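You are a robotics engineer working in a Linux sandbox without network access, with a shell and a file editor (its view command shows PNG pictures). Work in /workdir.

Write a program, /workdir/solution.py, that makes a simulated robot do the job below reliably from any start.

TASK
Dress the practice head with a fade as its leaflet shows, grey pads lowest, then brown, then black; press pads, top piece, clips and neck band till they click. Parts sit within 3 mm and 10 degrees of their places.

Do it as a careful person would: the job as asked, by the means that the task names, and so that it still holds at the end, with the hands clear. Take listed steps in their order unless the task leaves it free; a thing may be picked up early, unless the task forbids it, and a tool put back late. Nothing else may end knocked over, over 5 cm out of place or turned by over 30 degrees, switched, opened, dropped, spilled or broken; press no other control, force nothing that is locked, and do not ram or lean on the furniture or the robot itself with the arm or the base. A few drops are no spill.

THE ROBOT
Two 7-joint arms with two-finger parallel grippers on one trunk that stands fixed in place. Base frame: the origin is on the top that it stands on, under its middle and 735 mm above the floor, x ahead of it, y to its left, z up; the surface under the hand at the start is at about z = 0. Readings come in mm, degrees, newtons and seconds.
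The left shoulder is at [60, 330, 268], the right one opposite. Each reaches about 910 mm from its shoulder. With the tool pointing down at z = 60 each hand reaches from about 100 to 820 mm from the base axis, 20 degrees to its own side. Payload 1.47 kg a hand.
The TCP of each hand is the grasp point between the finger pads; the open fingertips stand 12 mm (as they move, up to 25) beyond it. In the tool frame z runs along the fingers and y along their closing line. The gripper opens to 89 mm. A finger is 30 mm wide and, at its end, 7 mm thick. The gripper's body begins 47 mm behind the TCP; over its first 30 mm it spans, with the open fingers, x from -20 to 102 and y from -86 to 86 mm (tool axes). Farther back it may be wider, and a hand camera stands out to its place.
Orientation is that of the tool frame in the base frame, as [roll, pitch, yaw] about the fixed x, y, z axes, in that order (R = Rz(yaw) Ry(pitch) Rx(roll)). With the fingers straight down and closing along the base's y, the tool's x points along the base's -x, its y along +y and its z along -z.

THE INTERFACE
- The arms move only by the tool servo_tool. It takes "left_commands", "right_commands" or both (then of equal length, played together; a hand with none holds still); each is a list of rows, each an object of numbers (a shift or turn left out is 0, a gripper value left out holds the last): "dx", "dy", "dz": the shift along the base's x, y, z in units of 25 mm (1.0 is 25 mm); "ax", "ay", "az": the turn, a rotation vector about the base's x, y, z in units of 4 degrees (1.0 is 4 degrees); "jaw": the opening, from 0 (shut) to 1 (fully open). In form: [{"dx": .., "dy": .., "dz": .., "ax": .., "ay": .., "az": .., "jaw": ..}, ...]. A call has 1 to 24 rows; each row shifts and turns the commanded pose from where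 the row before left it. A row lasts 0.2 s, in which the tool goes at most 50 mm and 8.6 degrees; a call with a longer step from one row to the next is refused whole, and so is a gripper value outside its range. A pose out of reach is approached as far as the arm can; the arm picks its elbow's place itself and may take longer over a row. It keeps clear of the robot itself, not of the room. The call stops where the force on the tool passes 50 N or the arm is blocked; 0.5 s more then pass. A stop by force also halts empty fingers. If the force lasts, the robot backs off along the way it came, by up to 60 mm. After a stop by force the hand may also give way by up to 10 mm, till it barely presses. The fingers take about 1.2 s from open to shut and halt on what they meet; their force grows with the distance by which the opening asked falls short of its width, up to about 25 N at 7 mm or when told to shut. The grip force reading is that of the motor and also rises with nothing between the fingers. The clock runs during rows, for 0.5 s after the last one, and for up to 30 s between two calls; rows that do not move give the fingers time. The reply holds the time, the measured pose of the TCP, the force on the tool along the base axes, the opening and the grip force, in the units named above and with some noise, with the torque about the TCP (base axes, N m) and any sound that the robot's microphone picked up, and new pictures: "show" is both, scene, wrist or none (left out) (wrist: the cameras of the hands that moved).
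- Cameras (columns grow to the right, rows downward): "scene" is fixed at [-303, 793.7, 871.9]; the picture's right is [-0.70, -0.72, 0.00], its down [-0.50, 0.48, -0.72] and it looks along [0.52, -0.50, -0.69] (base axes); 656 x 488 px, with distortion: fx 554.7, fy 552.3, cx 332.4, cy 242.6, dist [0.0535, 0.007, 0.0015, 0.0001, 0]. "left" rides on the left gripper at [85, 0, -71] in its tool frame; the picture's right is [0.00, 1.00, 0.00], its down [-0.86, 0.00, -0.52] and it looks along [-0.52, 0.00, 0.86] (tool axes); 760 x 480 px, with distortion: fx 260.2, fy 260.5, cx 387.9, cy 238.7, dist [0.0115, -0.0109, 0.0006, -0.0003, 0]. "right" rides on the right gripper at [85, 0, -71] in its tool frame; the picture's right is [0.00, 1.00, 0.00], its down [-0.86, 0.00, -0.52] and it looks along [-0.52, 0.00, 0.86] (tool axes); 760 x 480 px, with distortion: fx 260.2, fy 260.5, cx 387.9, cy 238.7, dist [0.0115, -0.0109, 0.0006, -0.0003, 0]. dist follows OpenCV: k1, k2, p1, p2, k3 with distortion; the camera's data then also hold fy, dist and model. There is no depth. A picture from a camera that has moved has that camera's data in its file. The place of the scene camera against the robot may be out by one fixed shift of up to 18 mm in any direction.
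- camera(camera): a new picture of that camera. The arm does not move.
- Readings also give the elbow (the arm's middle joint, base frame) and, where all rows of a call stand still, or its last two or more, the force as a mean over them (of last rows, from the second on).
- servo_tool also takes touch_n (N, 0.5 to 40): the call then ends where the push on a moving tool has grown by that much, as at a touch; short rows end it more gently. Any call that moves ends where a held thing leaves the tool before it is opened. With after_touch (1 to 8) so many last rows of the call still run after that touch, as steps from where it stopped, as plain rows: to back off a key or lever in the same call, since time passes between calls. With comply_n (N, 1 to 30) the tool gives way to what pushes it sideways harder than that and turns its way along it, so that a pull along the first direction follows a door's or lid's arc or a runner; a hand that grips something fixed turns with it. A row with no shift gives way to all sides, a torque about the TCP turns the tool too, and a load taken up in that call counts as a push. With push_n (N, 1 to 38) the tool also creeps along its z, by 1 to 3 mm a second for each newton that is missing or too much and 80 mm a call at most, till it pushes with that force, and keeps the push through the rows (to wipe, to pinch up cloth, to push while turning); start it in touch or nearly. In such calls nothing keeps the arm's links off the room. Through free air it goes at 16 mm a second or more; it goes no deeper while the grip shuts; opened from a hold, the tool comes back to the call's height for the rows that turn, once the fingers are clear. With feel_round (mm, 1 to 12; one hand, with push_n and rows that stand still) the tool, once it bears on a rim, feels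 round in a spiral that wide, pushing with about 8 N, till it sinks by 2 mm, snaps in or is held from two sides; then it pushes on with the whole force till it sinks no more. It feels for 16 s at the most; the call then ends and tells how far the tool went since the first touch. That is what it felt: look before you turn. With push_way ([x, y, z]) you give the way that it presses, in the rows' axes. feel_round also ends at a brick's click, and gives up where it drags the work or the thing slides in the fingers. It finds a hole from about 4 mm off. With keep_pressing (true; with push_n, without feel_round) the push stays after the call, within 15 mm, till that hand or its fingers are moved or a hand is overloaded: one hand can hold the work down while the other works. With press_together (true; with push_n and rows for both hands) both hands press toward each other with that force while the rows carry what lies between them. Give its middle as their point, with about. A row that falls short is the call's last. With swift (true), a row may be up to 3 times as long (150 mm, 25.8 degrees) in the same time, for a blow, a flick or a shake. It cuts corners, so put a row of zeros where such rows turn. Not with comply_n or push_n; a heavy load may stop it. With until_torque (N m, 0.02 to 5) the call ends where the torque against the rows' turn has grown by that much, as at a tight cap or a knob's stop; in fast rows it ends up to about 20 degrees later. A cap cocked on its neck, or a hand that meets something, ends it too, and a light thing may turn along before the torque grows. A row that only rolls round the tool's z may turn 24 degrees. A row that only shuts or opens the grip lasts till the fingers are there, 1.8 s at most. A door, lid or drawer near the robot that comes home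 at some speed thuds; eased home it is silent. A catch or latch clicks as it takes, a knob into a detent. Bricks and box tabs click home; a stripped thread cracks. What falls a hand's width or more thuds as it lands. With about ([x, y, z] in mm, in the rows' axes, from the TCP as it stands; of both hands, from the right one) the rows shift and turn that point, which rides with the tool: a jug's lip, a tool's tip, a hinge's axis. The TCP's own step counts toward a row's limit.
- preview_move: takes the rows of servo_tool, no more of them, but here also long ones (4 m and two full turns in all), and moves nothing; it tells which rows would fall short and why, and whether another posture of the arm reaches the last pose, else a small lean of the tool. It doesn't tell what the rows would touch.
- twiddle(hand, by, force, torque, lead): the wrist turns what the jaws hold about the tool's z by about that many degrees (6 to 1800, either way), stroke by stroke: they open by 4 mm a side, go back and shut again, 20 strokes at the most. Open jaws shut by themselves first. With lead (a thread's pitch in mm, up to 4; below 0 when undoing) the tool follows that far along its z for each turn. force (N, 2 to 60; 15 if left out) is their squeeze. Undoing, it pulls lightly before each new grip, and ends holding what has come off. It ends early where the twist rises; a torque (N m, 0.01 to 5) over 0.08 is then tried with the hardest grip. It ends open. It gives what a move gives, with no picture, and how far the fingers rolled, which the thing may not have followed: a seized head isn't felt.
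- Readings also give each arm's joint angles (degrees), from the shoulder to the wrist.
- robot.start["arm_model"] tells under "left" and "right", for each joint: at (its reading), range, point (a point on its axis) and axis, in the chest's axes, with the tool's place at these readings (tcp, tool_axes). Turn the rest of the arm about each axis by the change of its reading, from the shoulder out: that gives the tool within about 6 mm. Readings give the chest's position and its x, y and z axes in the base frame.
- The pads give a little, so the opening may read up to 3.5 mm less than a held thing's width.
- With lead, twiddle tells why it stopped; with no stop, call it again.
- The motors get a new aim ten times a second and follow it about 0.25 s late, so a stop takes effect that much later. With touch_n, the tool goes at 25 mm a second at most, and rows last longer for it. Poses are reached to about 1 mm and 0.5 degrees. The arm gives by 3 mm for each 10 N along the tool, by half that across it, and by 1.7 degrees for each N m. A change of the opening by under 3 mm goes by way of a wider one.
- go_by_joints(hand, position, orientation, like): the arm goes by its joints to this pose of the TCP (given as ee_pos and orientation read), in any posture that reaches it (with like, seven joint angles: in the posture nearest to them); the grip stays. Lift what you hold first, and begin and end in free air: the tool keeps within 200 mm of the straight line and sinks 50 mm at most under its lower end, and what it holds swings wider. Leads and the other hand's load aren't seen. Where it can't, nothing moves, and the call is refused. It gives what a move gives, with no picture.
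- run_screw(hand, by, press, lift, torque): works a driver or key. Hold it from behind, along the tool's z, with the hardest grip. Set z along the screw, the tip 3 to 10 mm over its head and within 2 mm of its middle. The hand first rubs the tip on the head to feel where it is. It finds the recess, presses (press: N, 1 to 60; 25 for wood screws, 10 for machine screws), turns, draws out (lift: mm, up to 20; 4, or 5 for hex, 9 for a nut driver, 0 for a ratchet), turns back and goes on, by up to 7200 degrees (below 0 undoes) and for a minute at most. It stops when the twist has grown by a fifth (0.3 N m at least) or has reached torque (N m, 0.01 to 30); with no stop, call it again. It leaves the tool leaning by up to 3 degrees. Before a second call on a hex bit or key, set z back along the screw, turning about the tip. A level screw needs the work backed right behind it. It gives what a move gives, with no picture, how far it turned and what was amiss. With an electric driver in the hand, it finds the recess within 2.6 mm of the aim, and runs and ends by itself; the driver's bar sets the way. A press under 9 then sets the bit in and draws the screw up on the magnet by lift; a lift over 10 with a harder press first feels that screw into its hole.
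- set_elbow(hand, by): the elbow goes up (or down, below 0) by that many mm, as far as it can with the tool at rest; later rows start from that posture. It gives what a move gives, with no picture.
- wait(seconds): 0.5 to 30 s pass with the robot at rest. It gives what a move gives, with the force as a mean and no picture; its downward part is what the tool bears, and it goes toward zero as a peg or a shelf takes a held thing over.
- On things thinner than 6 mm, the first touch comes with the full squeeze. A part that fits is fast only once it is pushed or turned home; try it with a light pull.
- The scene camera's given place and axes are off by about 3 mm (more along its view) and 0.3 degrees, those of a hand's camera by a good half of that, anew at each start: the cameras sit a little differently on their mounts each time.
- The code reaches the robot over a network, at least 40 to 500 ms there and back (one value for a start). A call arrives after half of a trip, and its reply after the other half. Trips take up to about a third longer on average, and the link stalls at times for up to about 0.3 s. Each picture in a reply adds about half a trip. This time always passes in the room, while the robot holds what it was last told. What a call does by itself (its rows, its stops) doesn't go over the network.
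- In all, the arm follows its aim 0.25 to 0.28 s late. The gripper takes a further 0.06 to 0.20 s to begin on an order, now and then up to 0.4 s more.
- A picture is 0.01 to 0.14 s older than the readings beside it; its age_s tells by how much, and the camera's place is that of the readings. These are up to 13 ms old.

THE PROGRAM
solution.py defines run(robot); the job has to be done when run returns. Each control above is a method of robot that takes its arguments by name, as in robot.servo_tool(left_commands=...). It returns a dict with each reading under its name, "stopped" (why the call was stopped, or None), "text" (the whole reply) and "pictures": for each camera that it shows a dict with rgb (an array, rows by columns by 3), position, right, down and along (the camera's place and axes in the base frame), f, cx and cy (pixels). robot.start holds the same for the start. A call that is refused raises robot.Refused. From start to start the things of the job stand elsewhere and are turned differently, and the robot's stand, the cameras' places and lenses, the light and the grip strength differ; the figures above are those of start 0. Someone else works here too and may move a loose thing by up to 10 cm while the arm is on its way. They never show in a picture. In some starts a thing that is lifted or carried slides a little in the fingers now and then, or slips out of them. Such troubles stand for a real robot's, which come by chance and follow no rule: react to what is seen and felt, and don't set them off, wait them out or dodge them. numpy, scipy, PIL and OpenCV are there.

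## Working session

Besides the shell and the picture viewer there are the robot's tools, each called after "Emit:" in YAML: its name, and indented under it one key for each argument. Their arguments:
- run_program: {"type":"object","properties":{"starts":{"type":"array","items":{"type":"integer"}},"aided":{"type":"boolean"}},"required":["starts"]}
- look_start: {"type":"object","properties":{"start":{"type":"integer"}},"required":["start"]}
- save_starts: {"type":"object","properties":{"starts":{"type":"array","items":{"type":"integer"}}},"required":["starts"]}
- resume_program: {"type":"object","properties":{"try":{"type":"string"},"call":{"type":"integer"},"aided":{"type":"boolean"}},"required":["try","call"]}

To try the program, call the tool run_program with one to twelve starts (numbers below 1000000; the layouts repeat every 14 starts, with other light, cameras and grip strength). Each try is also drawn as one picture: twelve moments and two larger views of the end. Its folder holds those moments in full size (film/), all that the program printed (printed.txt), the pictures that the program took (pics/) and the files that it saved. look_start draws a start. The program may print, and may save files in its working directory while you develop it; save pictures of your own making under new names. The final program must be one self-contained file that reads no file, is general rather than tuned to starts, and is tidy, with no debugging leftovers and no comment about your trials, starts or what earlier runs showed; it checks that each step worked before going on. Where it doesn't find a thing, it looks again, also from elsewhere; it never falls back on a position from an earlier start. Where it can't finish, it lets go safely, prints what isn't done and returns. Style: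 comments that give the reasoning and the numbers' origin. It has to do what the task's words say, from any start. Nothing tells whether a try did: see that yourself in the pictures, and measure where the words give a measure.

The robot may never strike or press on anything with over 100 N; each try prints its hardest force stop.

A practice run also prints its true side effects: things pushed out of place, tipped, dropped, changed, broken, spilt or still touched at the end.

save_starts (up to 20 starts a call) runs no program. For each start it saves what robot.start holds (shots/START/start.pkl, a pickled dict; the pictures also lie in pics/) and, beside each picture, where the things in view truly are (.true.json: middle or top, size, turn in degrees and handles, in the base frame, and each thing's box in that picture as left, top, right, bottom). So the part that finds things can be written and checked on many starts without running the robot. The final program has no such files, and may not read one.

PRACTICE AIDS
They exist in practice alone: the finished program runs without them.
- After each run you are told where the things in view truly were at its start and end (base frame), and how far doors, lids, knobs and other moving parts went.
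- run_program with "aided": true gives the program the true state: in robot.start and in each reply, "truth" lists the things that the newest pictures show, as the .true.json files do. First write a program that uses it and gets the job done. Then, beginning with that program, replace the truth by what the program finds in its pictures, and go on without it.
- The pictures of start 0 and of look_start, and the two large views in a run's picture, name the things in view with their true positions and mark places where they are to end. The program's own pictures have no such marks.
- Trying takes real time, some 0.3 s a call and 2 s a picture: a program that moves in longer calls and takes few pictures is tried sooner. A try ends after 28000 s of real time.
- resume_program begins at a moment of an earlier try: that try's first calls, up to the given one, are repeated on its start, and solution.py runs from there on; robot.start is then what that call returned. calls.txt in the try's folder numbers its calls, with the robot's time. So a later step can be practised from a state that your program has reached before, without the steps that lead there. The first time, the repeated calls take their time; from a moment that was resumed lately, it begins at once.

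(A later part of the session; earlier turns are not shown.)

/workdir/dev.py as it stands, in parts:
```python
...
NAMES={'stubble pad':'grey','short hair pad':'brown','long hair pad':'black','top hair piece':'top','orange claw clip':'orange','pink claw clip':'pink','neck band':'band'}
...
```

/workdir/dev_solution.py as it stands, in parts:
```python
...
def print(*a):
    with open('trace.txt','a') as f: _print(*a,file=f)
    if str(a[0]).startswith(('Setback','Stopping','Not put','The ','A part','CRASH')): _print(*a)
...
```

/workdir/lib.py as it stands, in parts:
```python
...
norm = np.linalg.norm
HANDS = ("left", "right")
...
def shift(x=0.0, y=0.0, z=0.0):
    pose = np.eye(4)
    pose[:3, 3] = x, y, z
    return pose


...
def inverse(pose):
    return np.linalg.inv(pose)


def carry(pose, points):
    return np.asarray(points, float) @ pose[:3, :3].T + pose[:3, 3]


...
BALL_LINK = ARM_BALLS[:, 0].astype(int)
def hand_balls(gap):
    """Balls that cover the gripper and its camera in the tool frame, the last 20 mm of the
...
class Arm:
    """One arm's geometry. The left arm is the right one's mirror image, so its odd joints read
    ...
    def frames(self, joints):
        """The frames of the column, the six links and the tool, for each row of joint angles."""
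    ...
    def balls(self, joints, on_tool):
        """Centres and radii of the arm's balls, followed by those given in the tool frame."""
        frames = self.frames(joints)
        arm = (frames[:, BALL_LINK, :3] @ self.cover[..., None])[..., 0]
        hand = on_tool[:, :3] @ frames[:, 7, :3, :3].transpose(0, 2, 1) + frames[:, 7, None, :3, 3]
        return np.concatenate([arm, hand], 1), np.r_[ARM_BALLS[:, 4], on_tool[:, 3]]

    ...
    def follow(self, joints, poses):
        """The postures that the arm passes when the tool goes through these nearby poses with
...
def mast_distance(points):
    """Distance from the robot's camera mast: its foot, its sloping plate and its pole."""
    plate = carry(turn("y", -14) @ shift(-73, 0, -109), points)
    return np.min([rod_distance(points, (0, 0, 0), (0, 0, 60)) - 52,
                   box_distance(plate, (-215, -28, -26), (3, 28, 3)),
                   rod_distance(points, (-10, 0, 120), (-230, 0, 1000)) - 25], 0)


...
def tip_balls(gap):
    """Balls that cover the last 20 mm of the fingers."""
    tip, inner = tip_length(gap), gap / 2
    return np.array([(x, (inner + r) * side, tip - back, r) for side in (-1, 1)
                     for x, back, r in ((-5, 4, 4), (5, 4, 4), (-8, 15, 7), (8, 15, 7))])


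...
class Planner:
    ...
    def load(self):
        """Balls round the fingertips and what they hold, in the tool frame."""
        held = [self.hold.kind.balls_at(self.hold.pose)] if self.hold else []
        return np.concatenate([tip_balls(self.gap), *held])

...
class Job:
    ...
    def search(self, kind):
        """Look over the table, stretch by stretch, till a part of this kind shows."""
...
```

```bash
cd /workdir && cat > t_self.py <<'EOF'
from dev import *
import sys
O=pickle.load(open('runs/017_start2/selfc.pkl','rb'))
s=pickle.load(open('shots/2/start.pkl','rb')); A={h:Arm(s,h) for h in HANDS}
D=[]
for o in O:
    m=re.search(r"\(row (\d+): ([^;]*); short by ([\d.]+) mm",o['rep']['text'])
    if not m: print('none',o['what'],o['rep']['text'][:100]); continue
    row,why,sh=int(m[1]),m[2],float(m[3]); L=norm(o['way']); d=row*L/24-sh
    arm=A[o['hand']]; oth=A['left' if o['hand']=='right' else 'right']
    poses=[shift(*o['way']/L*x)@o['pose'] for x in np.linspace(0,d,12)]
    q=arm.follow(o['joints'],poses)[0,-1]
    if not np.isfinite(q).all(): continue
    D.append(dict(o,q=q,why=why,tool=poses[-1],rep=None))
    on=np.r_[hand_balls(o['gap']),tip_balls(o['gap'])]; c,r=arm.balls(q,on); c=c[0]; link=np.r_[BALL_LINK,np.full(len(on),7)]
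    t,tr=oth.balls(o['other'],hand_balls(88)); t=t[0]
    def btw(m,p,sz):
        g=norm(c[m][:,None]-p,axis=-1)-r[m,None]-sz; i,j=np.unravel_index(g.argmin(),g.shape); return '%4.0f(%2d,%2d)'%(g.min(),np.flatnonzero(m)[i],j)
    mm=link>=2; g=mast_distance(c[mm])-r[mm]
    loc=carry(inverse(poses[-1]),{'own':arm.base[:3,3],'other':oth.base[:3,3],'mast':np.zeros(3)}[o['what']]*[1,1,0]+[0,0,poses[-1][2,3]+60])
    if len(D)%3==0: print(o['hand'][0],o['what'],why[-12:],poses[-1][:3,3].round(),'tilt %.0f'%np.degrees(np.arccos(-poses[-1][2,2])),'gap %.0f'%o['gap'],'own',btw(link>=5,c[link<=1],r[link<=1]),'up',btw(link>=6,c[(link==2)|(link==3)],r[(link==2)|(link==3)]),'oth',btw(mm,t,tr),'mast %.0f(%d)'%(g.min(),np.flatnonzero(mm)[g.argmin()]),loc.round())
pickle.dump(D,open('selfD.pkl','wb'))
EOF
python t_self.py
```

```text
l own robot's body [169. 333. 272.] tilt 35 gap 60 own   14(49, 7) up   23(52, 0) oth  436(24,14) mast 190(10) [-10. 124.  10.]
l own robot's body [107. 357. 330.] tilt 35 gap 60 own    5(50, 7) up   44(52, 0) oth  440(24,14) mast 185(10) [ 13.  74. -29.]
l other he other arm [ 220. -244.  151.] tilt 0 gap 60 own  350(21, 7) up  254(25, 7) oth   -1(30, 8) mast 198(10) [182.   8. -61.]
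l other he other arm [ 225. -241.  158.] tilt 0 gap 60 own  350(21, 7) up  254(25, 7) oth    1(30, 8) mast 198(10) [187.   8. -61.]
l mast robot's body [ 22.  39. 447.] tilt 35 gap 60 own  253(47, 7) up  255(25, 7) oth  168(30,16) mast -11(27) [ 41.  20. -59.]
l mast robot's body [ -9.  68. 439.] tilt 35 gap 60 own  230(47, 7) up  233(47, 0) oth  200(30,16) mast -7(42) [ 79.  23. -40.]
l mast robot's body [ 15.  61. 387.] tilt 35 gap 60 own  202(47, 7) up  215(47, 0) oth  198(30,16) mast -4(42) [ 60.  32. -54.]
l own robot's body [179. 285. 103.] tilt 35 gap 20 own  -22(23, 7) up   77(32, 0) oth  373(27,13) mast 152(27) [-117.   22.  -76.]
l own robot's body [187. 290. 131.] tilt 35 gap 20 own   -6(23, 7) up   67(32, 0) oth  370(27,13) mast 165(27) [-118.   30.  -81.]
l other he other arm [  72. -178.  302.] tilt 15 gap 20 own  323(21, 7) up  253(25, 7) oth    2(32,12) mast 52(23) [-143.  -62.  -49.]
l other he other arm [  76. -184.  268.] tilt 15 gap 20 own  314(21, 7) up  253(25, 7) oth    7(32,11) mast 46(23) [-137.  -64.  -50.]
l mast he shoulder) [62. 86. 86.] tilt 0 gap 20 own  117(32, 7) up  152(27, 3) oth  204(24,12) mast -5(25) [ 82.  67. -60.]
l mast he shoulder) [ 59.  73. 103.] tilt 0 gap 20 own  123(32, 7) up  163(27, 3) oth  187(24,12) mast -8(25) [ 69.  64. -60.]
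l mast he shoulder) [58. 78. 93.] tilt 0 gap 20 own  122(32, 7) up  158(27, 3) oth  195(24,12) mast -10(25) [ 75.  63. -60.]
none own every row is in reach
l own robot's body [111. 264. 276.] tilt 0 gap 20 own   23(51, 6) up  -14(51, 0) oth  393(30,13) mast 205(8) [-81.  18. -60.]
none own every row is in reach
l other he other arm [  85. -190.  393.] tilt 35 gap 60 own  340(21, 7) up  247(25, 7) oth    4(32,14) mast 167(36) [-130.   83.    1.]
l other he other arm [  86. -189.  403.] tilt 35 gap 60 own  343(21, 7) up  247(25, 7) oth    3(32,14) mast 169(36) [-131.   83.    1.]
l other he other arm [  94. -193.  394.] tilt 35 gap 60 own  343(21, 7) up  247(25, 7) oth    3(32,14) mast 176(36) [-134.   75.    4.]
l mast robot's body [ 18. -11. 236.] tilt 0 gap 60 own  219(30, 6) up  145(30, 1) oth  160(27,16) mast -19(24) [ 19. -10. -60.]
l mast robot's body [ 48. -18. 136.] tilt 0 gap 60 own  199(30, 6) up  134(25, 1) oth  166(27,13) mast -22(24) [ 41. -31. -60.]
none own every row is in reach
l own robot's body [209. 249. 224.] tilt 0 gap 20 own   -1(30, 7) up   72(30, 0) oth  347(19,16) mast 75(19) [166.  38. -59.]
l own robot's body [226. 250. 198.] tilt 0 gap 20 own    4(30, 7) up   79(30, 0) oth  340(19,16) mast 71(19) [182.  32. -59.]
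l other he other arm [  96. -190.  137.] tilt 0 gap 20 own  304(21, 7) up  256(25, 7) oth    3(27,12) mast 95(30) [-107.  -97.  -59.]
l other he other arm [  90. -189.  132.] tilt 0 gap 20 own  303(21, 7) up  256(25, 7) oth    5(27,12) mast 90(30) [-111.  -92.  -59.]
l mast robot's body [ 42. -16. 144.] tilt 0 gap 20 own  171(22, 7) up  153(25, 1) oth  168(27,13) mast -4(50) [ 18.  41. -60.]
none mast every row is in reach
l mast robot's body [67. 36. 77.] tilt 0 gap 20 own  111(22, 7) up   85(25, 0) oth  231(30, 5) mast -12(38) [ 73.  23. -60.]
l own robot's body [ 34. 429. 130.] tilt 15 gap 60 own    4(32, 7) up   64(40, 0) oth  299(15,13) mast 7(15) [-82.  77. -38.]
l own robot's body [ 69. 430.  80.] tilt 15 gap 60 own  -25(23, 7) up   74(39, 0) oth  314(15,16) mast 36(15) [-102.   47.  -34.]
l own he shoulder) [ 73. 431.  45.] tilt 15 gap 60 own  -45(23, 7) up   70(25, 0) oth  319(15,16) mast 61(15) [-104.   45.  -33.]
l other he other arm [ 128. -182.  146.] tilt 0 gap 60 own  297(21, 7) up  254(25, 7) oth   -3(30, 6) mast 128(51) [163. -11. -60.]
l other he other arm [ 119. -177.  146.] tilt 0 gap 60 own  293(21, 7) up  254(25, 7) oth   -1(30, 6) mast 120(23) [163. -22. -60.]
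l mast robot's body [ 14.  42. 207.] tilt 0 gap 20 own  155(22, 7) up  153(41, 0) oth  220(27,16) mast -3(35) [ -2. -44. -60.]
l mast robot's body [ 25.  -4. 331.] tilt 0 gap 20 own  252(22, 7) up  223(42, 0) oth  160(28,16) mast -10(30) [ 24.  -5. -60.]
none mast every row is in reach
l own robot's body [179. 291. 124.] tilt 0 gap 60 own    8(22, 7) up   20(39, 0) oth  439(24,13) mast 197(9) [-107.   66.  -60.]
l own robot's body [179. 315. 176.] tilt 0 gap 60 own   12(32, 7) up    5(42, 0) oth  446(24,13) mast 184(10) [-89.  81. -60.]
l other he other arm [  65. -173.  316.] tilt 0 gap 60 own  340(21, 7) up  253(25, 7) oth   -4(33,13) mast 102(23) [ 107. -115.  -61.]
l other he other arm [  53. -174.  289.] tilt 0 gap 60 own  331(21, 7) up  253(25, 7) oth   -9(27,16) mast 90(23) [  98. -121.  -61.]
l other he other arm [  57. -173.  297.] tilt 0 gap 60 own  333(21, 7) up  253(25, 7) oth   -8(27,16) mast 93(23) [ 101. -119.  -61.]
l mast robot's body [ 37.  38. 117.] tilt 15 gap 20 own  172(22, 7) up  124(25, 0) oth  184(27,13) mast -14(52) [-36.  42. -57.]
l mast robot's body [ 22.  34. 143.] tilt 15 gap 20 own  183(22, 7) up  138(25, 1) oth  172(27,13) mast -9(50) [-24.  33. -60.]
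l own robot's body [ 78. 403. 322.] tilt 15 gap 20 own   10(48, 7) up   24(47, 0) oth  234(15,13) mast -19(16) [-17. -73. -61.]
none own every row is in reach
l own robot's body [ 53. 435. 265.] tilt 15 gap 20 own    7(36, 7) up   49(37, 0) oth  231(15,13) mast -22(16) [-50. -97. -54.]
l other he other arm [ 123. -166.  422.] tilt 0 gap 60 own  385(21, 7) up  254(25, 7) oth   -2(34,14) mast 179(42) [ 132. -116.  -60.]
l other he other arm [ 119. -157.  437.] tilt 0 gap 60 own  387(21, 7) up  254(25, 7) oth   -2(30,16) mast 174(42) [ 133. -126.  -60.]
l mast robot's body [ 43.  26. 150.] tilt 15 gap 20 own  159(30, 6) up  108(30, 0) oth  157(27,13) mast 3(45) [ -4. -55. -55.]
l mast robot's body [ 29.  47. 148.] tilt 15 gap 20 own  140(30, 6) up   88(30, 0) oth  178(27,13) mast 0(36) [-27. -46. -62.]
l mast robot's body [ 36.  19. 178.] tilt 15 gap 20 own  172(30, 6) up  114(30, 0) oth  144(27,13) mast 3(36) [  2. -47. -55.]
l own robot's body [138. 257. 185.] tilt 35 gap 20 own   -0(32, 7) up   74(32, 0) oth  317(27,13) mast 117(27) [-82.  80. -42.]
l own robot's body [157. 272. 228.] tilt 35 gap 20 own   -8(42, 7) up   66(42, 0) oth  324(27,13) mast 148(27) [-67.  94. -55.]
none own every row is in reach
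none own every row is in reach
none own every row is in reach
none own every row is in reach
none own every row is in reach
none own every row is in reach
r other he other arm [154. 286.  88.] tilt 35 gap 60 own  286(21, 7) up  250(25, 7) oth   16(30, 5) mast 143(23) [109.  50.  -3.]
r other robot's body [141. 266. 147.] tilt 35 gap 60 own  274(22, 7) up  250(25, 2) oth   20(42, 8) mast 136(23) [97. 69.  4.]
r other he other arm [145. 275. 175.] tilt 35 gap 60 own  284(21, 7) up  250(25, 7) oth    6(42, 8) mast 147(23) [101.  61.  -0.]
r mast robot's body [ 86. -37.  51.] tilt 15 gap 60 own   53(23, 7) up   46(25, 0) oth  263(51, 0) mast -25(43) [ 51.  91. -41.]
r mast robot's body [104. -77.  60.] tilt 15 gap 60 own   23(23, 7) up   21(25, 0) oth  304(42, 5) mast 3(43) [ 44. 132. -30.]
r own robot's body [ 120. -216.  166.] tilt 0 gap 20 own   18(42, 6) up    5(32, 0) oth  389(27,13) mast 172(37) [-35. 125. -60.]
r own robot's body [ 134. -231.  176.] tilt 0 gap 20 own   15(42, 6) up   -2(32, 0) oth  404(27,13) mast 193(47) [-51. 113. -60.]
r other he other arm [152. 201. 182.] tilt 15 gap 60 own  342(21, 7) up  251(25, 7) oth   21(29,10) mast 186(49) [  79. -141.  -52.]
r other he other arm [146. 199. 185.] tilt 15 gap 60 own  341(21, 7) up  251(25, 7) oth   18(29,10) mast 183(49) [  82. -136.  -54.]
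r other he other arm [151. 195. 235.] tilt 15 gap 60 own  352(21, 7) up  251(25, 7) oth   13(30, 9) mast 195(15) [  84. -142.  -53.]
r mast robot's body [ -1.  13. 285.] tilt 35 gap 20 own  162(22, 7) up  179(25, 0) oth  183(30,13) mast -3(48) [ 26. -15. -54.]
none mast every row is in reach
none mast every row is in reach
none mast every row is in reach
r own robot's body [ 116. -243.   51.] tilt 35 gap 20 own   16(32, 5) up   16(25, 0) oth  419(19,16) mast 181(15) [-114.   -2.  -36.]
r own robot's body [ 106. -237.   90.] tilt 35 gap 20 own    8(32, 5) up   25(25, 0) oth  426(19,16) mast 181(48) [-112.    7.  -42.]
r other he other arm [242. 284. 108.] tilt 0 gap 20 own  364(21, 7) up  250(25, 7) oth    8(24,10) mast 108(15) [-102.  158.  -60.]
r other he other arm [245. 290.  93.] tilt 0 gap 20 own  367(21, 7) up  250(25, 7) oth    7(24,10) mast 105(15) [-98. 163. -60.]
r other he other arm [242. 288.  85.] tilt 0 gap 20 own  365(21, 7) up  250(25, 7) oth    8(24,10) mast 104(15) [-99. 159. -60.]
none mast every row is in reach
none mast every row is in reach
none mast every row is in reach
none mast every row is in reach
none mast every row is in reach
none mast every row is in reach
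none mast every row is in reach
r own robot's body [ 120. -444.  154.] tilt 15 gap 60 own   13(36, 6) up  -27(30, 0) oth  228(15,12) mast 11(16) [  75. -102.  -65.]
r own robot's body [ 118. -452.  200.] tilt 15 gap 60 own   22(36, 6) up  -14(30, 0) oth  226(15,13) mast 21(16) [  82. -104.  -64.]
r other he other arm [ 57. 219. 231.] tilt 15 gap 20 own  298(21, 7) up  249(25, 7) oth    7(40,11) mast 46(23) [ 71.  99. -30.]
r other he other arm [ 21. 192. 315.] tilt 15 gap 20 own  308(21, 7) up  253(25, 7) oth   20(40,12) mast 61(24) [ 57. 142. -25.]
r mast robot's body [ 66. -27.  53.] tilt 0 gap 60 own  136(25, 6) up   67(25, 0) oth  230(36, 3) mast -19(35) [-68. -21. -60.]
r mast robot's body [ 52. -33.  86.] tilt 0 gap 60 own  144(25, 7) up   72(25, 0) oth  230(27,12) mast -31(38) [-55. -28. -60.]
r mast robot's body [ 47. -33. 109.] tilt 0 gap 60 own  150(25, 7) up   82(25, 0) oth  223(27,13) mast -20(47) [-50. -28. -60.]
r own robot's body [ 165. -381.   98.] tilt 35 gap 60 own   24(52, 3) up   74(42, 0) oth  429(15,16) mast 201(10) [ 18. 129.  17.]
r own robot's body [ 169. -393.   76.] tilt 35 gap 60 own   32(50, 2) up   95(42, 0) oth  435(10,13) mast 209(10) [ 10. 137.  22.]
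r other he other arm [234. 244. 144.] tilt 35 gap 20 own  295(21, 7) up  258(25, 7) oth    2(30, 8) mast 140(24) [ 145.  -86. -115.]
r other he other arm [210. 242. 135.] tilt 35 gap 20 own  293(21, 7) up  258(25, 7) oth   -3(30, 8) mast 121(24) [ 138.  -66. -102.]
none mast every row is in reach
r mast robot's body [58.  9. 62.] tilt 15 gap 60 own  133(22, 7) up  185(25, 3) oth  202(27,11) mast -14(47) [-63. -35. -43.]
r mast robot's body [ 71. -33.  95.] tilt 15 gap 60 own  103(22, 7) up  163(25, 0) oth  233(27,13) mast -19(38) [-48. -76. -40.]
r own robot's body [ 181. -406.  184.] tilt 15 gap 60 own   -2(32, 7) up   47(32, 0) oth  468( 8,12) mast 205(9) [-102.   69.  -94.]
r own robot's body [ 175. -409.  201.] tilt 15 gap 60 own   -6(32, 7) up   46(32, 0) oth  468( 8,12) mast 205(8) [-102.   62.  -93.]
r own robot's body [ 177. -402.  190.] tilt 15 gap 60 own   -6(32, 7) up   43(32, 0) oth  469( 8,12) mast 205(8) [-97.  68. -92.]
r other he other arm [210. 238. 126.] tilt 0 gap 60 own  333(21, 7) up  252(25, 7) oth   20(27,10) mast 152(15) [  37. -172.  -60.]
r other he other arm [211. 241.  80.] tilt 0 gap 60 own  330(21, 7) up  252(25, 7) oth   19(27,10) mast 142(15) [  34. -172.  -60.]
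r mast robot's body [ 30.   7. 181.] tilt 0 gap 60 own  176(22, 7) up  166(25, 1) oth  172(27,13) mast 1(51) [-22.  22. -60.]
r mast robot's body [ 30.   4. 162.] tilt 0 gap 60 own  167(22, 7) up  155(25, 1) oth  178(27,13) mast -2(32) [-23.  20. -60.]
none own every row is in reach
none own every row is in reach
none own every row is in reach
none own every row is in reach
none own every row is in reach
none own every row is in reach
none own every row is in reach
r other he other arm [189. 223. 119.] tilt 0 gap 60 own  323(21, 7) up  253(25, 7) oth   17(27,10) mast 173(23) [  23. -166.  -60.]
r other he other arm [202. 231. 110.] tilt 0 gap 60 own  329(21, 7) up  253(25, 7) oth   18(27,10) mast 180(15) [   9. -173.  -60.]
r other he other arm [189. 225. 102.] tilt 0 gap 60 own  322(21, 7) up  253(25, 7) oth   15(27,10) mast 172(23) [  21. -165.  -60.]
r mast robot's body [  6. -22. 179.] tilt 15 gap 60 own  142(22, 7) up  146(25, 0) oth  196(30, 7) mast -2(38) [ 32.  -7. -55.]
none mast every row is in reach
r mast robot's body [  2. -27. 157.] tilt 15 gap 60 own  130(22, 7) up  130(25, 0) oth  202(30, 7) mast -4(35) [ 34.  -1. -56.]
r own robot's body [  16. -494.   76.] tilt 35 gap 20 own   -8(28, 7) up   68(27, 3) oth  280(16,16) mast 16(16) [  83. -102. -123.]
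r own robot's body [   9. -488.  103.] tilt 35 gap 20 own   -6(28, 7) up   60(30, 0) oth  267(16,13) mast 4(16) [  89.  -96. -118.]
```

```bash
cd /workdir && cat > t_self2.py <<'EOF'
from dev import *
D=pickle.load(open('selfD.pkl','rb'))
s=pickle.load(open('shots/2/start.pkl','rb')); A={h:Arm(s,h) for h in HANDS}
def cats(hand,q,gap,other):
    arm=A[hand]; oth=A['left' if hand=='right' else 'right']
    on=np.r_[hand_balls(gap),tip_balls(gap)]; c,r=arm.balls(q,on); c=c[0]; link=np.r_[BALL_LINK,np.full(len(on),7)]
    t,tr=oth.balls(other,hand_balls(88)); t=t[0]
    def btw(m,p,sz,off=0):
        g=norm(c[m][:,None]-p,axis=-1)-r[m,None]-sz; i,j=np.unravel_index(g.argmin(),g.shape); return round(g.min()),int(np.flatnonzero(m)[i]),int(j+off)
    mm=link>=2; g=mast_distance(c[mm])-r[mm]
    return sorted([btw(link>=5,c[link<=1],r[link<=1])+('own',),btw(link>=6,c[(link==2)|(link==3)],r[(link==2)|(link==3)],8)+('up',),btw(mm,t,tr)+('oth',),(round(g.min()),int(np.flatnonzero(mm)[g.argmin()]),0,'mast')])
if __name__=='__main__':
  for g in (None,88):
    R=[cats(d['hand'],d['q'],g or d['gap'],d['other'])[0]+(round(d['gap']),) for d in D if 'meet' in d['why']]
    for k in ('own','up','oth','mast'):
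        for gg in (20,60):
            v=np.array([r[0] for r in R if r[3]==k and r[4]==gg]); print(g,k,gg,len(v),np.percentile(v,[0,10,50,90,100]) if len(v) else '')
  rest=lambda h:np.array([115*(1 if h=='left' else -1),-20,0,115,0,85,0.])
  for h,q in [('right',[120,19,-33,117,-1,42,63]),('right',[109,17,-23,117,0,43,58]),('right',[65,18,26,116,-26,46,-100]),('left',[-44,-9,137,115,-41,80,22]),('left',[-18,-3,109,118,-31,69,51]),('right',[63,-15,23,149,90,-20,-108]),('right',[8,-41,52,5,15,120,38]),('right',[25,-34,42,45,1,112,27]),('right',[22,-35,40,45,3,110,23]),('right',[-17,-88,80,104,64,105,104]),('right',[-17,-12,91,148,48,20,-58]),('right',[34,-49,47,159,125,-15,-6])]:
    print(h,q,A[h].frames(np.array(q,float))[0,7,:3,3].round(),cats(h,np.array(q,float),60,rest('left' if h=='right' else 'right'))[:2])
EOF
python t_self2.py; grep -B3 -m1 "REFUSED 152" runs/016_start8/trace.txt | cut -c1-200; grep -h "REFUSED" runs/016_start{15,5,6,7}/trace.txt | cut -c1-160
```

```text
None own 20 36 [-22.  -10.    0.   12.5  26. ]
None own 60 30 [-25.   -6.2   9.5  30.1  32. ]
None up 20 8 [-14.   -7.7   1.5  16.9  19. ]
None up 60 8 [-33.  -28.8 -18.    5.    5. ]
None oth 20 35 [-4.  -0.6  6.  13.4 20. ]
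None oth 60 63 [-10.   -4.8   7.   19.   23. ]
None mast 20 38 [-30. -19.  -4.   3.   3.]
None mast 60 47 [-31.  -22.4  -8.    0.4   3. ]
88 own 20 36 [-22.  -15.5  -6.5   3.5  35. ]
88 own 60 29 [-25.   -6.4   9.   23.2  27. ]
88 up 20 8 [-32.  -16.6  -7.5   9.7  16. ]
88 up 60 9 [-33.  -28.2 -14.   -2.   14. ]
88 oth 20 35 [-14.   -5.2   4.    7.6  10. ]
88 oth 60 63 [-10.   -4.8   5.   19.   23. ]
88 mast 20 38 [-34.  -25.  -17.5  -4.7  20. ]
88 mast 60 47 [-26. -22. -11.   0.   4.]
right [120, 19, -33, 117, -1, 42, 63] [103. 200. 121.] [(11, 36, 5, 'oth'), (46, 23, 0, 'mast')]
right [109, 17, -23, 117, 0, 43, 58] [105. 197. 121.] [(16, 36, 5, 'oth'), (62, 23, 0, 'mast')]
right [65, 18, 26, 116, -26, 46, -100] [ 96. 200. 120.] [(12, 42, 5, 'oth'), (75, 24, 0, 'mast')]
left [-44, -9, 137, 115, -41, 80, 22] [189. 766. 246.] [(213, 8, 0, 'mast'), (246, 25, 15, 'up')]
left [-18, -3, 109, 118, -31, 69, 51] [158. 781. 237.] [(205, 8, 0, 'mast'), (248, 25, 15, 'up')]
right [63, -15, 23, 149, 90, -20, -108] [253.  78. 247.] [(77, 23, 0, 'mast'), (145, 25, 8, 'up')]
right [8, -41, 52, 5, 15, 120, 38] [-264. -142.  757.] [(126, 50, 0, 'mast'), (232, 42, 15, 'up')]
right [25, -34, 42, 45, 1, 112, 27] [-31. -69. 760.] [(51, 36, 0, 'mast'), (252, 32, 15, 'up')]
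right [22, -35, 40, 45, 3, 110, 23] [-22. -66. 771.] [(57, 36, 0, 'mast'), (251, 25, 15, 'up')]
right [-17, -88, 80, 104, 64, 105, 104] [ 12. 124. 112.] [(22, 22, 0, 'mast'), (64, 28, 7, 'oth')]
right [-17, -12, 91, 148, 48, 20, -58] [205.  74.  88.] [(62, 36, 0, 'mast'), (116, 25, 9, 'up')]
right [34, -49, 47, 159, 125, -15, -6] [283. -50. 308.] [(67, 26, 8, 'up'), (96, 23, 0, 'mast')]
brown right direct w 47 lean -12 cost 7 merit -48 [115.1 214.2   9.9] t 268.3 call 141
  seen [115.7 213.6   9.9] 27 ov 0.86 fit 0.49 lead 1.00 moved 1 3 ERR [-0.   0.7] 178 148_measure
brown right direct w 47 lean 12 cost 7 merit -41 [115.7 213.6   9.9] t 283.9 call 148
    REFUSED 152 go_by_joints it found no way there; nothing moved [120.  19. -33. 117.  -1.  42.  63.] [ 99. 205. 125.]
    REFUSED 371 go_by_joints it found no way there; nothing moved [-40.  29.  43.  75. -19. 113.   2.] [511. 424. 287.]
    REFUSED 67 go_by_joints it found no way there; nothing moved [  17.   30.   83.  114.  -76.   91. -147.] [ 246. -156.  247.]
    REFUSED 118 go_by_joints it found no way there; nothing moved [  60.  -27.   22.  138.  112.  -36. -139.] [302.  12. 394.]
    REFUSED 119 go_by_joints it found no way there; nothing moved [  54.  -11.   18.  120.   79.   -8. -115.] [327. 187. 466.]
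    REFUSED 122 go_by_joints it found no way there; nothing moved [  60.  -27.   22.  138.  112.  -36. -139.] [302.  12. 394.]
    REFUSED 360 go_by_joints it found no way there; nothing moved [  58.  -25.  -77.  156.  -88.   32. -103.] [ 433. -433.   81.]
    REFUSED 55 go_by_joints it found no way there; nothing moved [ 43. -54.  36. 167. 157. -23.  11.] [256. 139. 218.]
    REFUSED 82 go_by_joints it found no way there; nothing moved [  67.  -40.  -38.  160.   56.  -10. -138.] [469. 160. 277.]
    REFUSED 122 go_by_joints it found no way there; nothing moved [ 21.   2. -48. 144.  83.  78.  -3.] [485. 298. 190.]
    REFUSED 96 go_by_joints it found no way there; nothing moved [  52.  -25.  -89.  156. -107.  -33.   94.] [ 427. -308.  201.]
    REFUSED 98 go_by_joints it found no way there; nothing moved [  52.  -25.  -89.  156. -107.  -33.   94.] [ 427. -308.  201.]
    REFUSED 194 go_by_joints it found no way there; nothing moved [ 83.   3. -24. 133.  15.  51.  50.] [238.  40. 115.]
    REFUSED 195 go_by_joints it found no way there; nothing moved [ 59.  23.  -3. 111.  67.  16.  71.] [426. 206. 159.]
    REFUSED 196 go_by_joints it found no way there; nothing moved [ 47.  32.   8. 101.  92.  -2.  82.] [529. 171. 139.]
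    REFUSED 304 go_by_joints it found no way there; nothing moved [ 31. -25. -38. 141.  87.  15.   6.] [ 560. -396.  310.]
    REFUSED 306 go_by_joints it found no way there; nothing moved [ 31. -25. -38. 141.  87.  15.   6.] [ 560. -396.  310.]
    REFUSED 394 go_by_joints it found no way there; nothing moved [ 39.  13. -42.  97.  15.  97.  55.] [ 488. -285.  268.]
    REFUSED 434 go_by_joints it found no way there; nothing moved [-116.   20.   91.  128.  -36.  116.   11.] [ 193. -548.  220.]
    REFUSED 436 go_by_joints it found no way there; nothing moved [-116.   20.   91.  128.  -36.  116.   11.] [ 193. -548.  220.]
```

```bash
cd /workdir && sed -n 205,228p runs/016_start4/calls.txt | tr '\n' ';'; python -c "
from dev import *
L=pickle.load(open('runs/016_start4/log.pkl','rb'))
for P in L:
    if P['name'][:3] in('228','231','251','265','324'):
        print(P['name'],[(NAMES[t['name']],t['centre'],t['yaw'],t.get('tilt')) for t in P['truth'] if t['name'] in NAMES and t['centre'][2]>100])
"; grep -l "pop" runs/0*/trace.txt; cat prog/25_parts.py prog/20_shapes.py
```

```text
205 392.2 s servo_tool;206 393.4 s go_by_joints;207 394.7 s go_by_joints;208 394.8 s camera;209 396.4 s servo_tool;210 398.6 s servo_tool;211 398.7 s camera;212 400.2 s servo_tool;213 403.1 s servo_tool;214 404.3 s servo_tool;215 405.6 s servo_tool;216 406.8 s servo_tool;217 408.0 s servo_tool;218 409.3 s servo_tool;219 410.1 s servo_tool;220 412.1 s servo_tool;221 414.0 s servo_tool;222 415.6 s servo_tool;223 418.9 s servo_tool;224 420.1 s servo_tool;225 421.9 s servo_tool;226 424.9 s go_by_joints;227 428.3 s go_by_joints;228 430.6 s go_by_joints;228_carry_to [('grey', [262.0, -55.0, 178.0], -106.0, 61), ('grey', [262.0, -155.0, 178.0], -73.0, 61), ('grey', [255.0, -105.0, 194.0], -90.0, 49),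 ('brown', [290.0, -105.0, 221.0], -88.0, 22), ('brown', [298.0, -48.0, 203.0], 74.0, 43), ('brown', [279.0, -199.0, 249.0], -73.0, 43)]
231_set_on [('grey', [262.0, -55.0, 178.0], -106.0, 61), ('grey', [262.0, -155.0, 178.0], -73.0, 61), ('grey', [255.0, -105.0, 194.0], -90.0, 49), ('brown', [290.0, -105.0, 221.0], -88.0, 22), ('brown', [298.0, -48.0, 203.0], 74.0, 43), ('brown', [293.0, -169.0, 213.0], -73.0, 43)]
251_measure [('grey', [262.0, -55.0, 178.0], -106.0, 61), ('grey', [262.0, -155.0, 178.0], -73.0, 61), ('grey', [255.0, -105.0, 194.0], -90.0, 49), ('brown', [290.0, -105.0, 221.0], -88.0, 22), ('brown', [298.0, -48.0, 203.0], 74.0, 43), ('brown', [298.0, -162.0, 203.0], -74.0, 43)]
265_measure [('grey', [262.0, -55.0, 178.0], -106.0, 61), ('grey', [262.0, -155.0, 178.0], -73.0, 61), ('grey', [255.0, -105.0, 194.0], -90.0, 49), ('brown', [290.0, -105.0, 221.0], -88.0, 22), ('brown', [298.0, -48.0, 203.0], 74.0, 43), ('brown', [298.0, -162.0, 203.0], -74.0, 43)]
324_measure [('grey', [262.0, -55.0, 178.0], -106.0, 61), ('grey', [262.0, -155.0, 178.0], -73.0, 61), ('grey', [255.0, -105.0, 194.0], -90.0, 49), ('brown', [290.0, -105.0, 221.0], -88.0, 22), ('brown', [298.0, -48.0, 203.0], 74.0, 43), ('brown', [298.0, -162.0, 203.0], -74.0, 43)]
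runs/010_start0/trace.txt
runs/016_start4/trace.txt


def cells(lattice):
    """The convex pieces between the rows and columns of a two-layer lattice of points."""
    rows, columns = lattice.shape[:2]
    return np.array([lattice[i:i + 2, j:j + 2].reshape(8, 3)
                     for i in range(rows - 1) for j in range(columns - 1)])


def shell(directions, thickness, flare):
    """A patch of hair that lies on the skull in these directions from its middle; its top is
    its underside, raised and scaled by `flare`."""
    under = directions / norm(directions, axis=-1, keepdims=True) * 90.5 - [0, 0, SKULL_RADIUS]
    return cells(np.stack([under, under * flare + [0, 0, thickness]], 2))


def direction(latitude, longitude, stud):
    """A direction from the skull's middle, in the frame of the middle stud at latitude `stud`."""
    return carry(inverse(on_skull(stud, 0, 0)), on_skull(latitude, longitude, 1)[:3, 3])


def pad_pieces(colour, thickness, flare):
    """A pad fills its cell of the studs' grid, with straight edges from corner to corner."""
    row = ROWS[colour]
    lower, upper = (np.linspace(direction(row + lat, 18, row), direction(row + lat, -18, row), 7)
                    for lat in (-12.5, 12.5))
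    return shell(np.linspace(lower, upper, 5), thickness, flare)


TUFTS = {"orange": shift(-20.3, -0.4, 32.7), "pink": shift(20.3, -0.4, 32.7)}  # the clips' places


def top_pieces():
    corners = np.array([direction(42.8, lon, CROWN) for lon in (55.9, 17.9, -17.9, -55.9)])
    back = np.array([np.interp(np.linspace(0, 3, 10), range(4), c) for c in corners.T]).T
    front = np.linspace([-0.357, 0.592, 0.723], [0.357, 0.592, 0.723], 10)
    tufts = [carry(tuft, box((-4.5, 4.5), (-16, 16), (-22, -1))) for tuft in TUFTS.values()]
    return np.concatenate([shell(np.linspace(back, front, 8), 9.5, (1.11, 1.095, 0.8)), tufts])


def clip_pieces():
    pieces = [box((-8.4, 8.4), (-20.7, 20.7), (0, 2.3))]
    for side in (-1, 1):
        wing, teeth = side * np.array([4.4, 6.4]), side * np.array([5.9, 8.4])
        pieces.append(np.r_[box(wing, (-17, 17), [2.3]), box(wing, (-10, 10), [16])])
        pieces += [box(teeth, (y - 2.2, y + 2.2), (-12.6, 0)) for y in np.linspace(-18, 18, 5)]
    return np.array(pieces)


def band_pieces():
    angle = np.radians(np.linspace(-94.3, 94.3, 17))[:, None, None]
    radius, y = np.array([47.8, 52.6]), np.array([[-12.6], [12.6]])
    return cells(np.stack(np.broadcast_arrays(radius * np.sin(angle), y,
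                                              radius * np.cos(angle) - 48), -1))


class Grasp:
    """A way to hold a part: the fingers come down the z of the frame `spot` till their tips are
    level with it, and close on `width`. The hand is turned by `yaw` about that z and leans by
    `lean` about its closing line. It may come `askew`: the closing fingers then turn the part."""

    def __init__(self, width, spot, yaw, lean, mounts=False, askew=0):
        self.width, self.spot, self.yaw, self.lean = width, spot, yaw, lean
        self.squaring = spot @ turn("z", askew) @ inverse(spot)
        self.cost = 0.6 * abs(lean) + abs(askew)
        self.mounts = mounts  # False: good only to move the part across the table
        # A leaning finger holds with its lower corner, so that is brought nearer to the spot.
        pivot = np.clip(0.4 * lean, -9, 9)
        dip = (15 - abs(pivot)) * abs(np.sin(np.radians(lean)))
        self.tool = (spot @ shift(z=dip) @ turn("z", yaw) @ turn("y", lean)
                     @ shift(x=-pivot) @ DOWN @ shift(z=-tip_length(width)))
        self.opening = np.clip(width + 14 + 0.7 * abs(askew), 28, OPEN)


def grasps(width, spot, closing, mounting_lean=-1):
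    """All grasps that close along one of a spot's axes, "x" or "y"."""
    return [Grasp(width, spot, yaw + 90 * (closing == "x"), lean, abs(lean) <= mounting_lean)
            for lean in (0, 12, -12, 24, -24, 36, -36, 50) for yaw in (0, 180)]


class Kind:
    """A kind of part. Its frame lies where it meets its stud or tuft: z outward, y toward the
    crown. On the table it rests tilted by `tilt` about its x."""

    def __init__(self, name, pieces, tilt, symmetric, ways):
        self.name, self.pieces, self.symmetric, self.grasps = name, pieces, symmetric, ways
        self.colour = "black" if name == "top" else name
        self.title = {"top": "top piece", "band": "neck band"}.get(
            name, name + (" pad" if name in ROWS else " clip"))
        self.lying = shift(z=-carry(turn("x", tilt), pieces)[..., 2].min()) @ turn("x", tilt)
        self.low, self.high = pieces.min((0, 1)), pieces.max((0, 1))
        self.middle = (self.low + self.high) / 2
        self.upright, self.turned = self, np.eye(4)
        # For the planner: one 10 mm ball for each 16 mm cube that holds the middle of a piece.
        middles = pieces.mean(1)
        cube = np.unique(np.round(middles / 16), axis=0, return_inverse=True)[1].ravel()
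        self.balls = np.array([[*middles[cube == k].mean(0), 10] for k in range(cube.max() + 1)])

    def makeshifts(self):
        """Many more grasps, for a part that lies where none of the usual ones fits."""
        return [Grasp(usual.width, usual.spot, usual.yaw, lean, askew=askew)
                for usual in self.grasps if usual.lean == 0
                for lean in range(-60, 67, 6) for askew in (0, 12, -12, 24, -24)]

    def balls_at(self, pose):
        return np.c_[carry(pose, self.balls[:, :3]), self.balls[:, 3]]

    def lying_at(self, place, yaw):
        """The part's pose when it lies on the table with its middle over a place."""
        pose = turn("z", yaw) @ self.lying
        return shift(*(place[:2] - carry(pose, self.middle)[:2])) @ pose

    def overturned(self, turned, tilt, symmetric, ways):
        """The kind as it may lie after a fall, in a frame whose z is up again."""
        other = Kind(self.name, carry(turned, self.pieces), tilt, symmetric, ways)
        other.upright, other.turned = self, turned
        other.colour += " back" * (self.colour in ROWS)
        return other


# Pads are put on held across their rows, where only the thinner row below is in the fingers'
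# way: the tips stay about level with that row's top. Likewise the band's stay above the neck.
KINDS = {kind.name: kind for kind in (
    Kind("grey", pad_pieces("grey", 9.3, (1.03, 1.025, 1.35)), 1.3, False,
         grasps(43, shift(0, -2, -1), "y", 36) + grasps(58, shift(0, -2, -1.5), "x")),
    Kind("brown", pad_pieces("brown", 13.2, (1.08, 1.07, 1.1)), 0, True,
         grasps(47, shift(z=7), "y", 12) + grasps(47, shift(), "y") + grasps(63, shift(z=-1), "x")),
    Kind("black", pad_pieces("black", 15.3, (1.145, 1.065, 1.05)), -1.3, False,
         grasps(48.5, shift(0, 2, 10.5), "y", 0) + grasps(48.5, shift(0, 2, 1), "y")
         + grasps(62, shift(y=2), "x")),
    Kind("top", top_pieces(), 6.4, False, grasps(50, shift(z=17), "x", 36)),
    *(Kind(name, clip_pieces(), 0, True,
           grasps(17, shift(z=-5), "x", 36) + grasps(42, shift(z=-6), "y")) for name in TUFTS),
    Kind("band", band_pieces(), 0, True,
         grasps(26, shift(z=0.5), "y", 12) + grasps(26, shift(z=-8), "y")))}
NECK = on_skull(0, 0, 48.5) @ shift(y=-108.3)  # the band's place


def overturned_kinds():
    """Pads and top piece on their backs, clips on their wings or sides, the band on its edge."""
    over = turn("y", 180)
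    for name in ROWS:
        pad = KINDS[name]
        spot = shift(0, pad.middle[1], 3 - pad.high[2])
        yield pad.overturned(over, 0, pad.symmetric, grasps(pad.grasps[0].width, spot, "y")
                             + grasps(pad.grasps[-1].width, spot, "x"))
    # The top piece is too wide for the fingers, so they take it by a side of its rim.
    rims = [over @ shift(z=-SKULL_RADIUS) @ turn("z", side) @ turn("x", -25) @ shift(z=95.5)
            @ turn("x", -90) for side in (-90, 90)]
    yield KINDS["top"].overturned(over, 0, False, [g for rim in rims for g in grasps(20, rim, "y")])
    for name in TUFTS:
        yield KINDS[name].overturned(over, 0, True, grasps(42, shift(z=-6), "y"))
        yield KINDS[name].overturned(turn("y", 90), 0, False, grasps(42, shift(-3, 0, -5), "y"))
    sides = [shift(0, 48, -8) @ turn("z", side) @ shift(y=-50.2) for side in (-60, 60)]
    yield KINDS["band"].overturned(turn("x", 90), 0, False,
                                   [g for side in sides for g in grasps(7, side, "y")])


OVERTURNED = list(overturned_kinds())


# -------------------------------------------------------------------------------------- shapes
# The kit's dimensions, measured by triangulation. A shape is an array of convex pieces of eight
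# corners each.

# The head's frame lies on the table under the middle of the skull, x toward the crown. The skull
# is a ball, bowed forward on a neck that is bolted to the table.
SKULL_RADIUS = 89.0
SKULL = shift(z=134.0) @ turn("y", 68.0)  # z runs from the neck to the crown
ROWS = {"grey": -26.5, "brown": 0.0, "black": 27.0}  # the studs' latitudes
COLUMNS = (37.6, 0.0, -37.6)  # and longitudes
CROWN = 63.7  # the latitude of the top piece's stud


def on_skull(latitude, longitude, radius=SKULL_RADIUS):
    """A frame on the skull: z outward, y toward the crown."""
    return (SKULL @ turn("z", -90 - longitude) @ turn("x", 90 - latitude) @ shift(z=radius))


STUD_FRAMES = [on_skull(lat, lon) for lat in ROWS.values() for lon in COLUMNS] + [on_skull(CROWN, 0)]
STUD = box((-5.6, 5.6), (-5.6, 5.6), (-0.8, 6.4))

# The leaflet stands like a tent. Its frame lies in the middle of its front edge, x to the back.
LEAFLET_FACE = (140.0, 210.0, 265.0)  # the face's upper left corner
LEAFLET_DEPTH = 193.0
# The workplace in the head's frame: the table's edges, and where another job's things begin.
TABLE_X, TABLE_LEFT, NEXT_JOB = (-445.0, 345.0), 608.0, -590.0

OPEN = 89.0  # the fingers' widest gap


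def tip_length(gap):
    """How far the fingertips stand beyond the TCP: they swing on 55 mm links, from 12 mm when
    open to 25 mm at a gap of 18."""
    return np.sqrt(55.0 ** 2 - (gap / 2 - 9) ** 2) - 30.0


def gripper_pieces(gap):
    """What the hand camera sees of its own gripper, in the tool frame."""
    tip, inner = tip_length(gap), gap / 2
    pieces = [box((-30, 33), (-54, 54), (-66, -46))]
    for side in (-1, 1):
        pieces += [box((-16, 16), side * np.array([inner, inner + 7.5]), (tip - 40, tip)),
                   box((-9, 9), side * np.array([inner + 5, inner + 13]), (tip - 44, tip - 9)),
                   box((-15, 15), side * np.array([inner, inner + 20]), (tip - 62, tip - 37)),
                   box((-12, 12), side * np.array([inner + 8, inner + 48]), (tip - 76, tip - 48))]
    return np.array(pieces)
```

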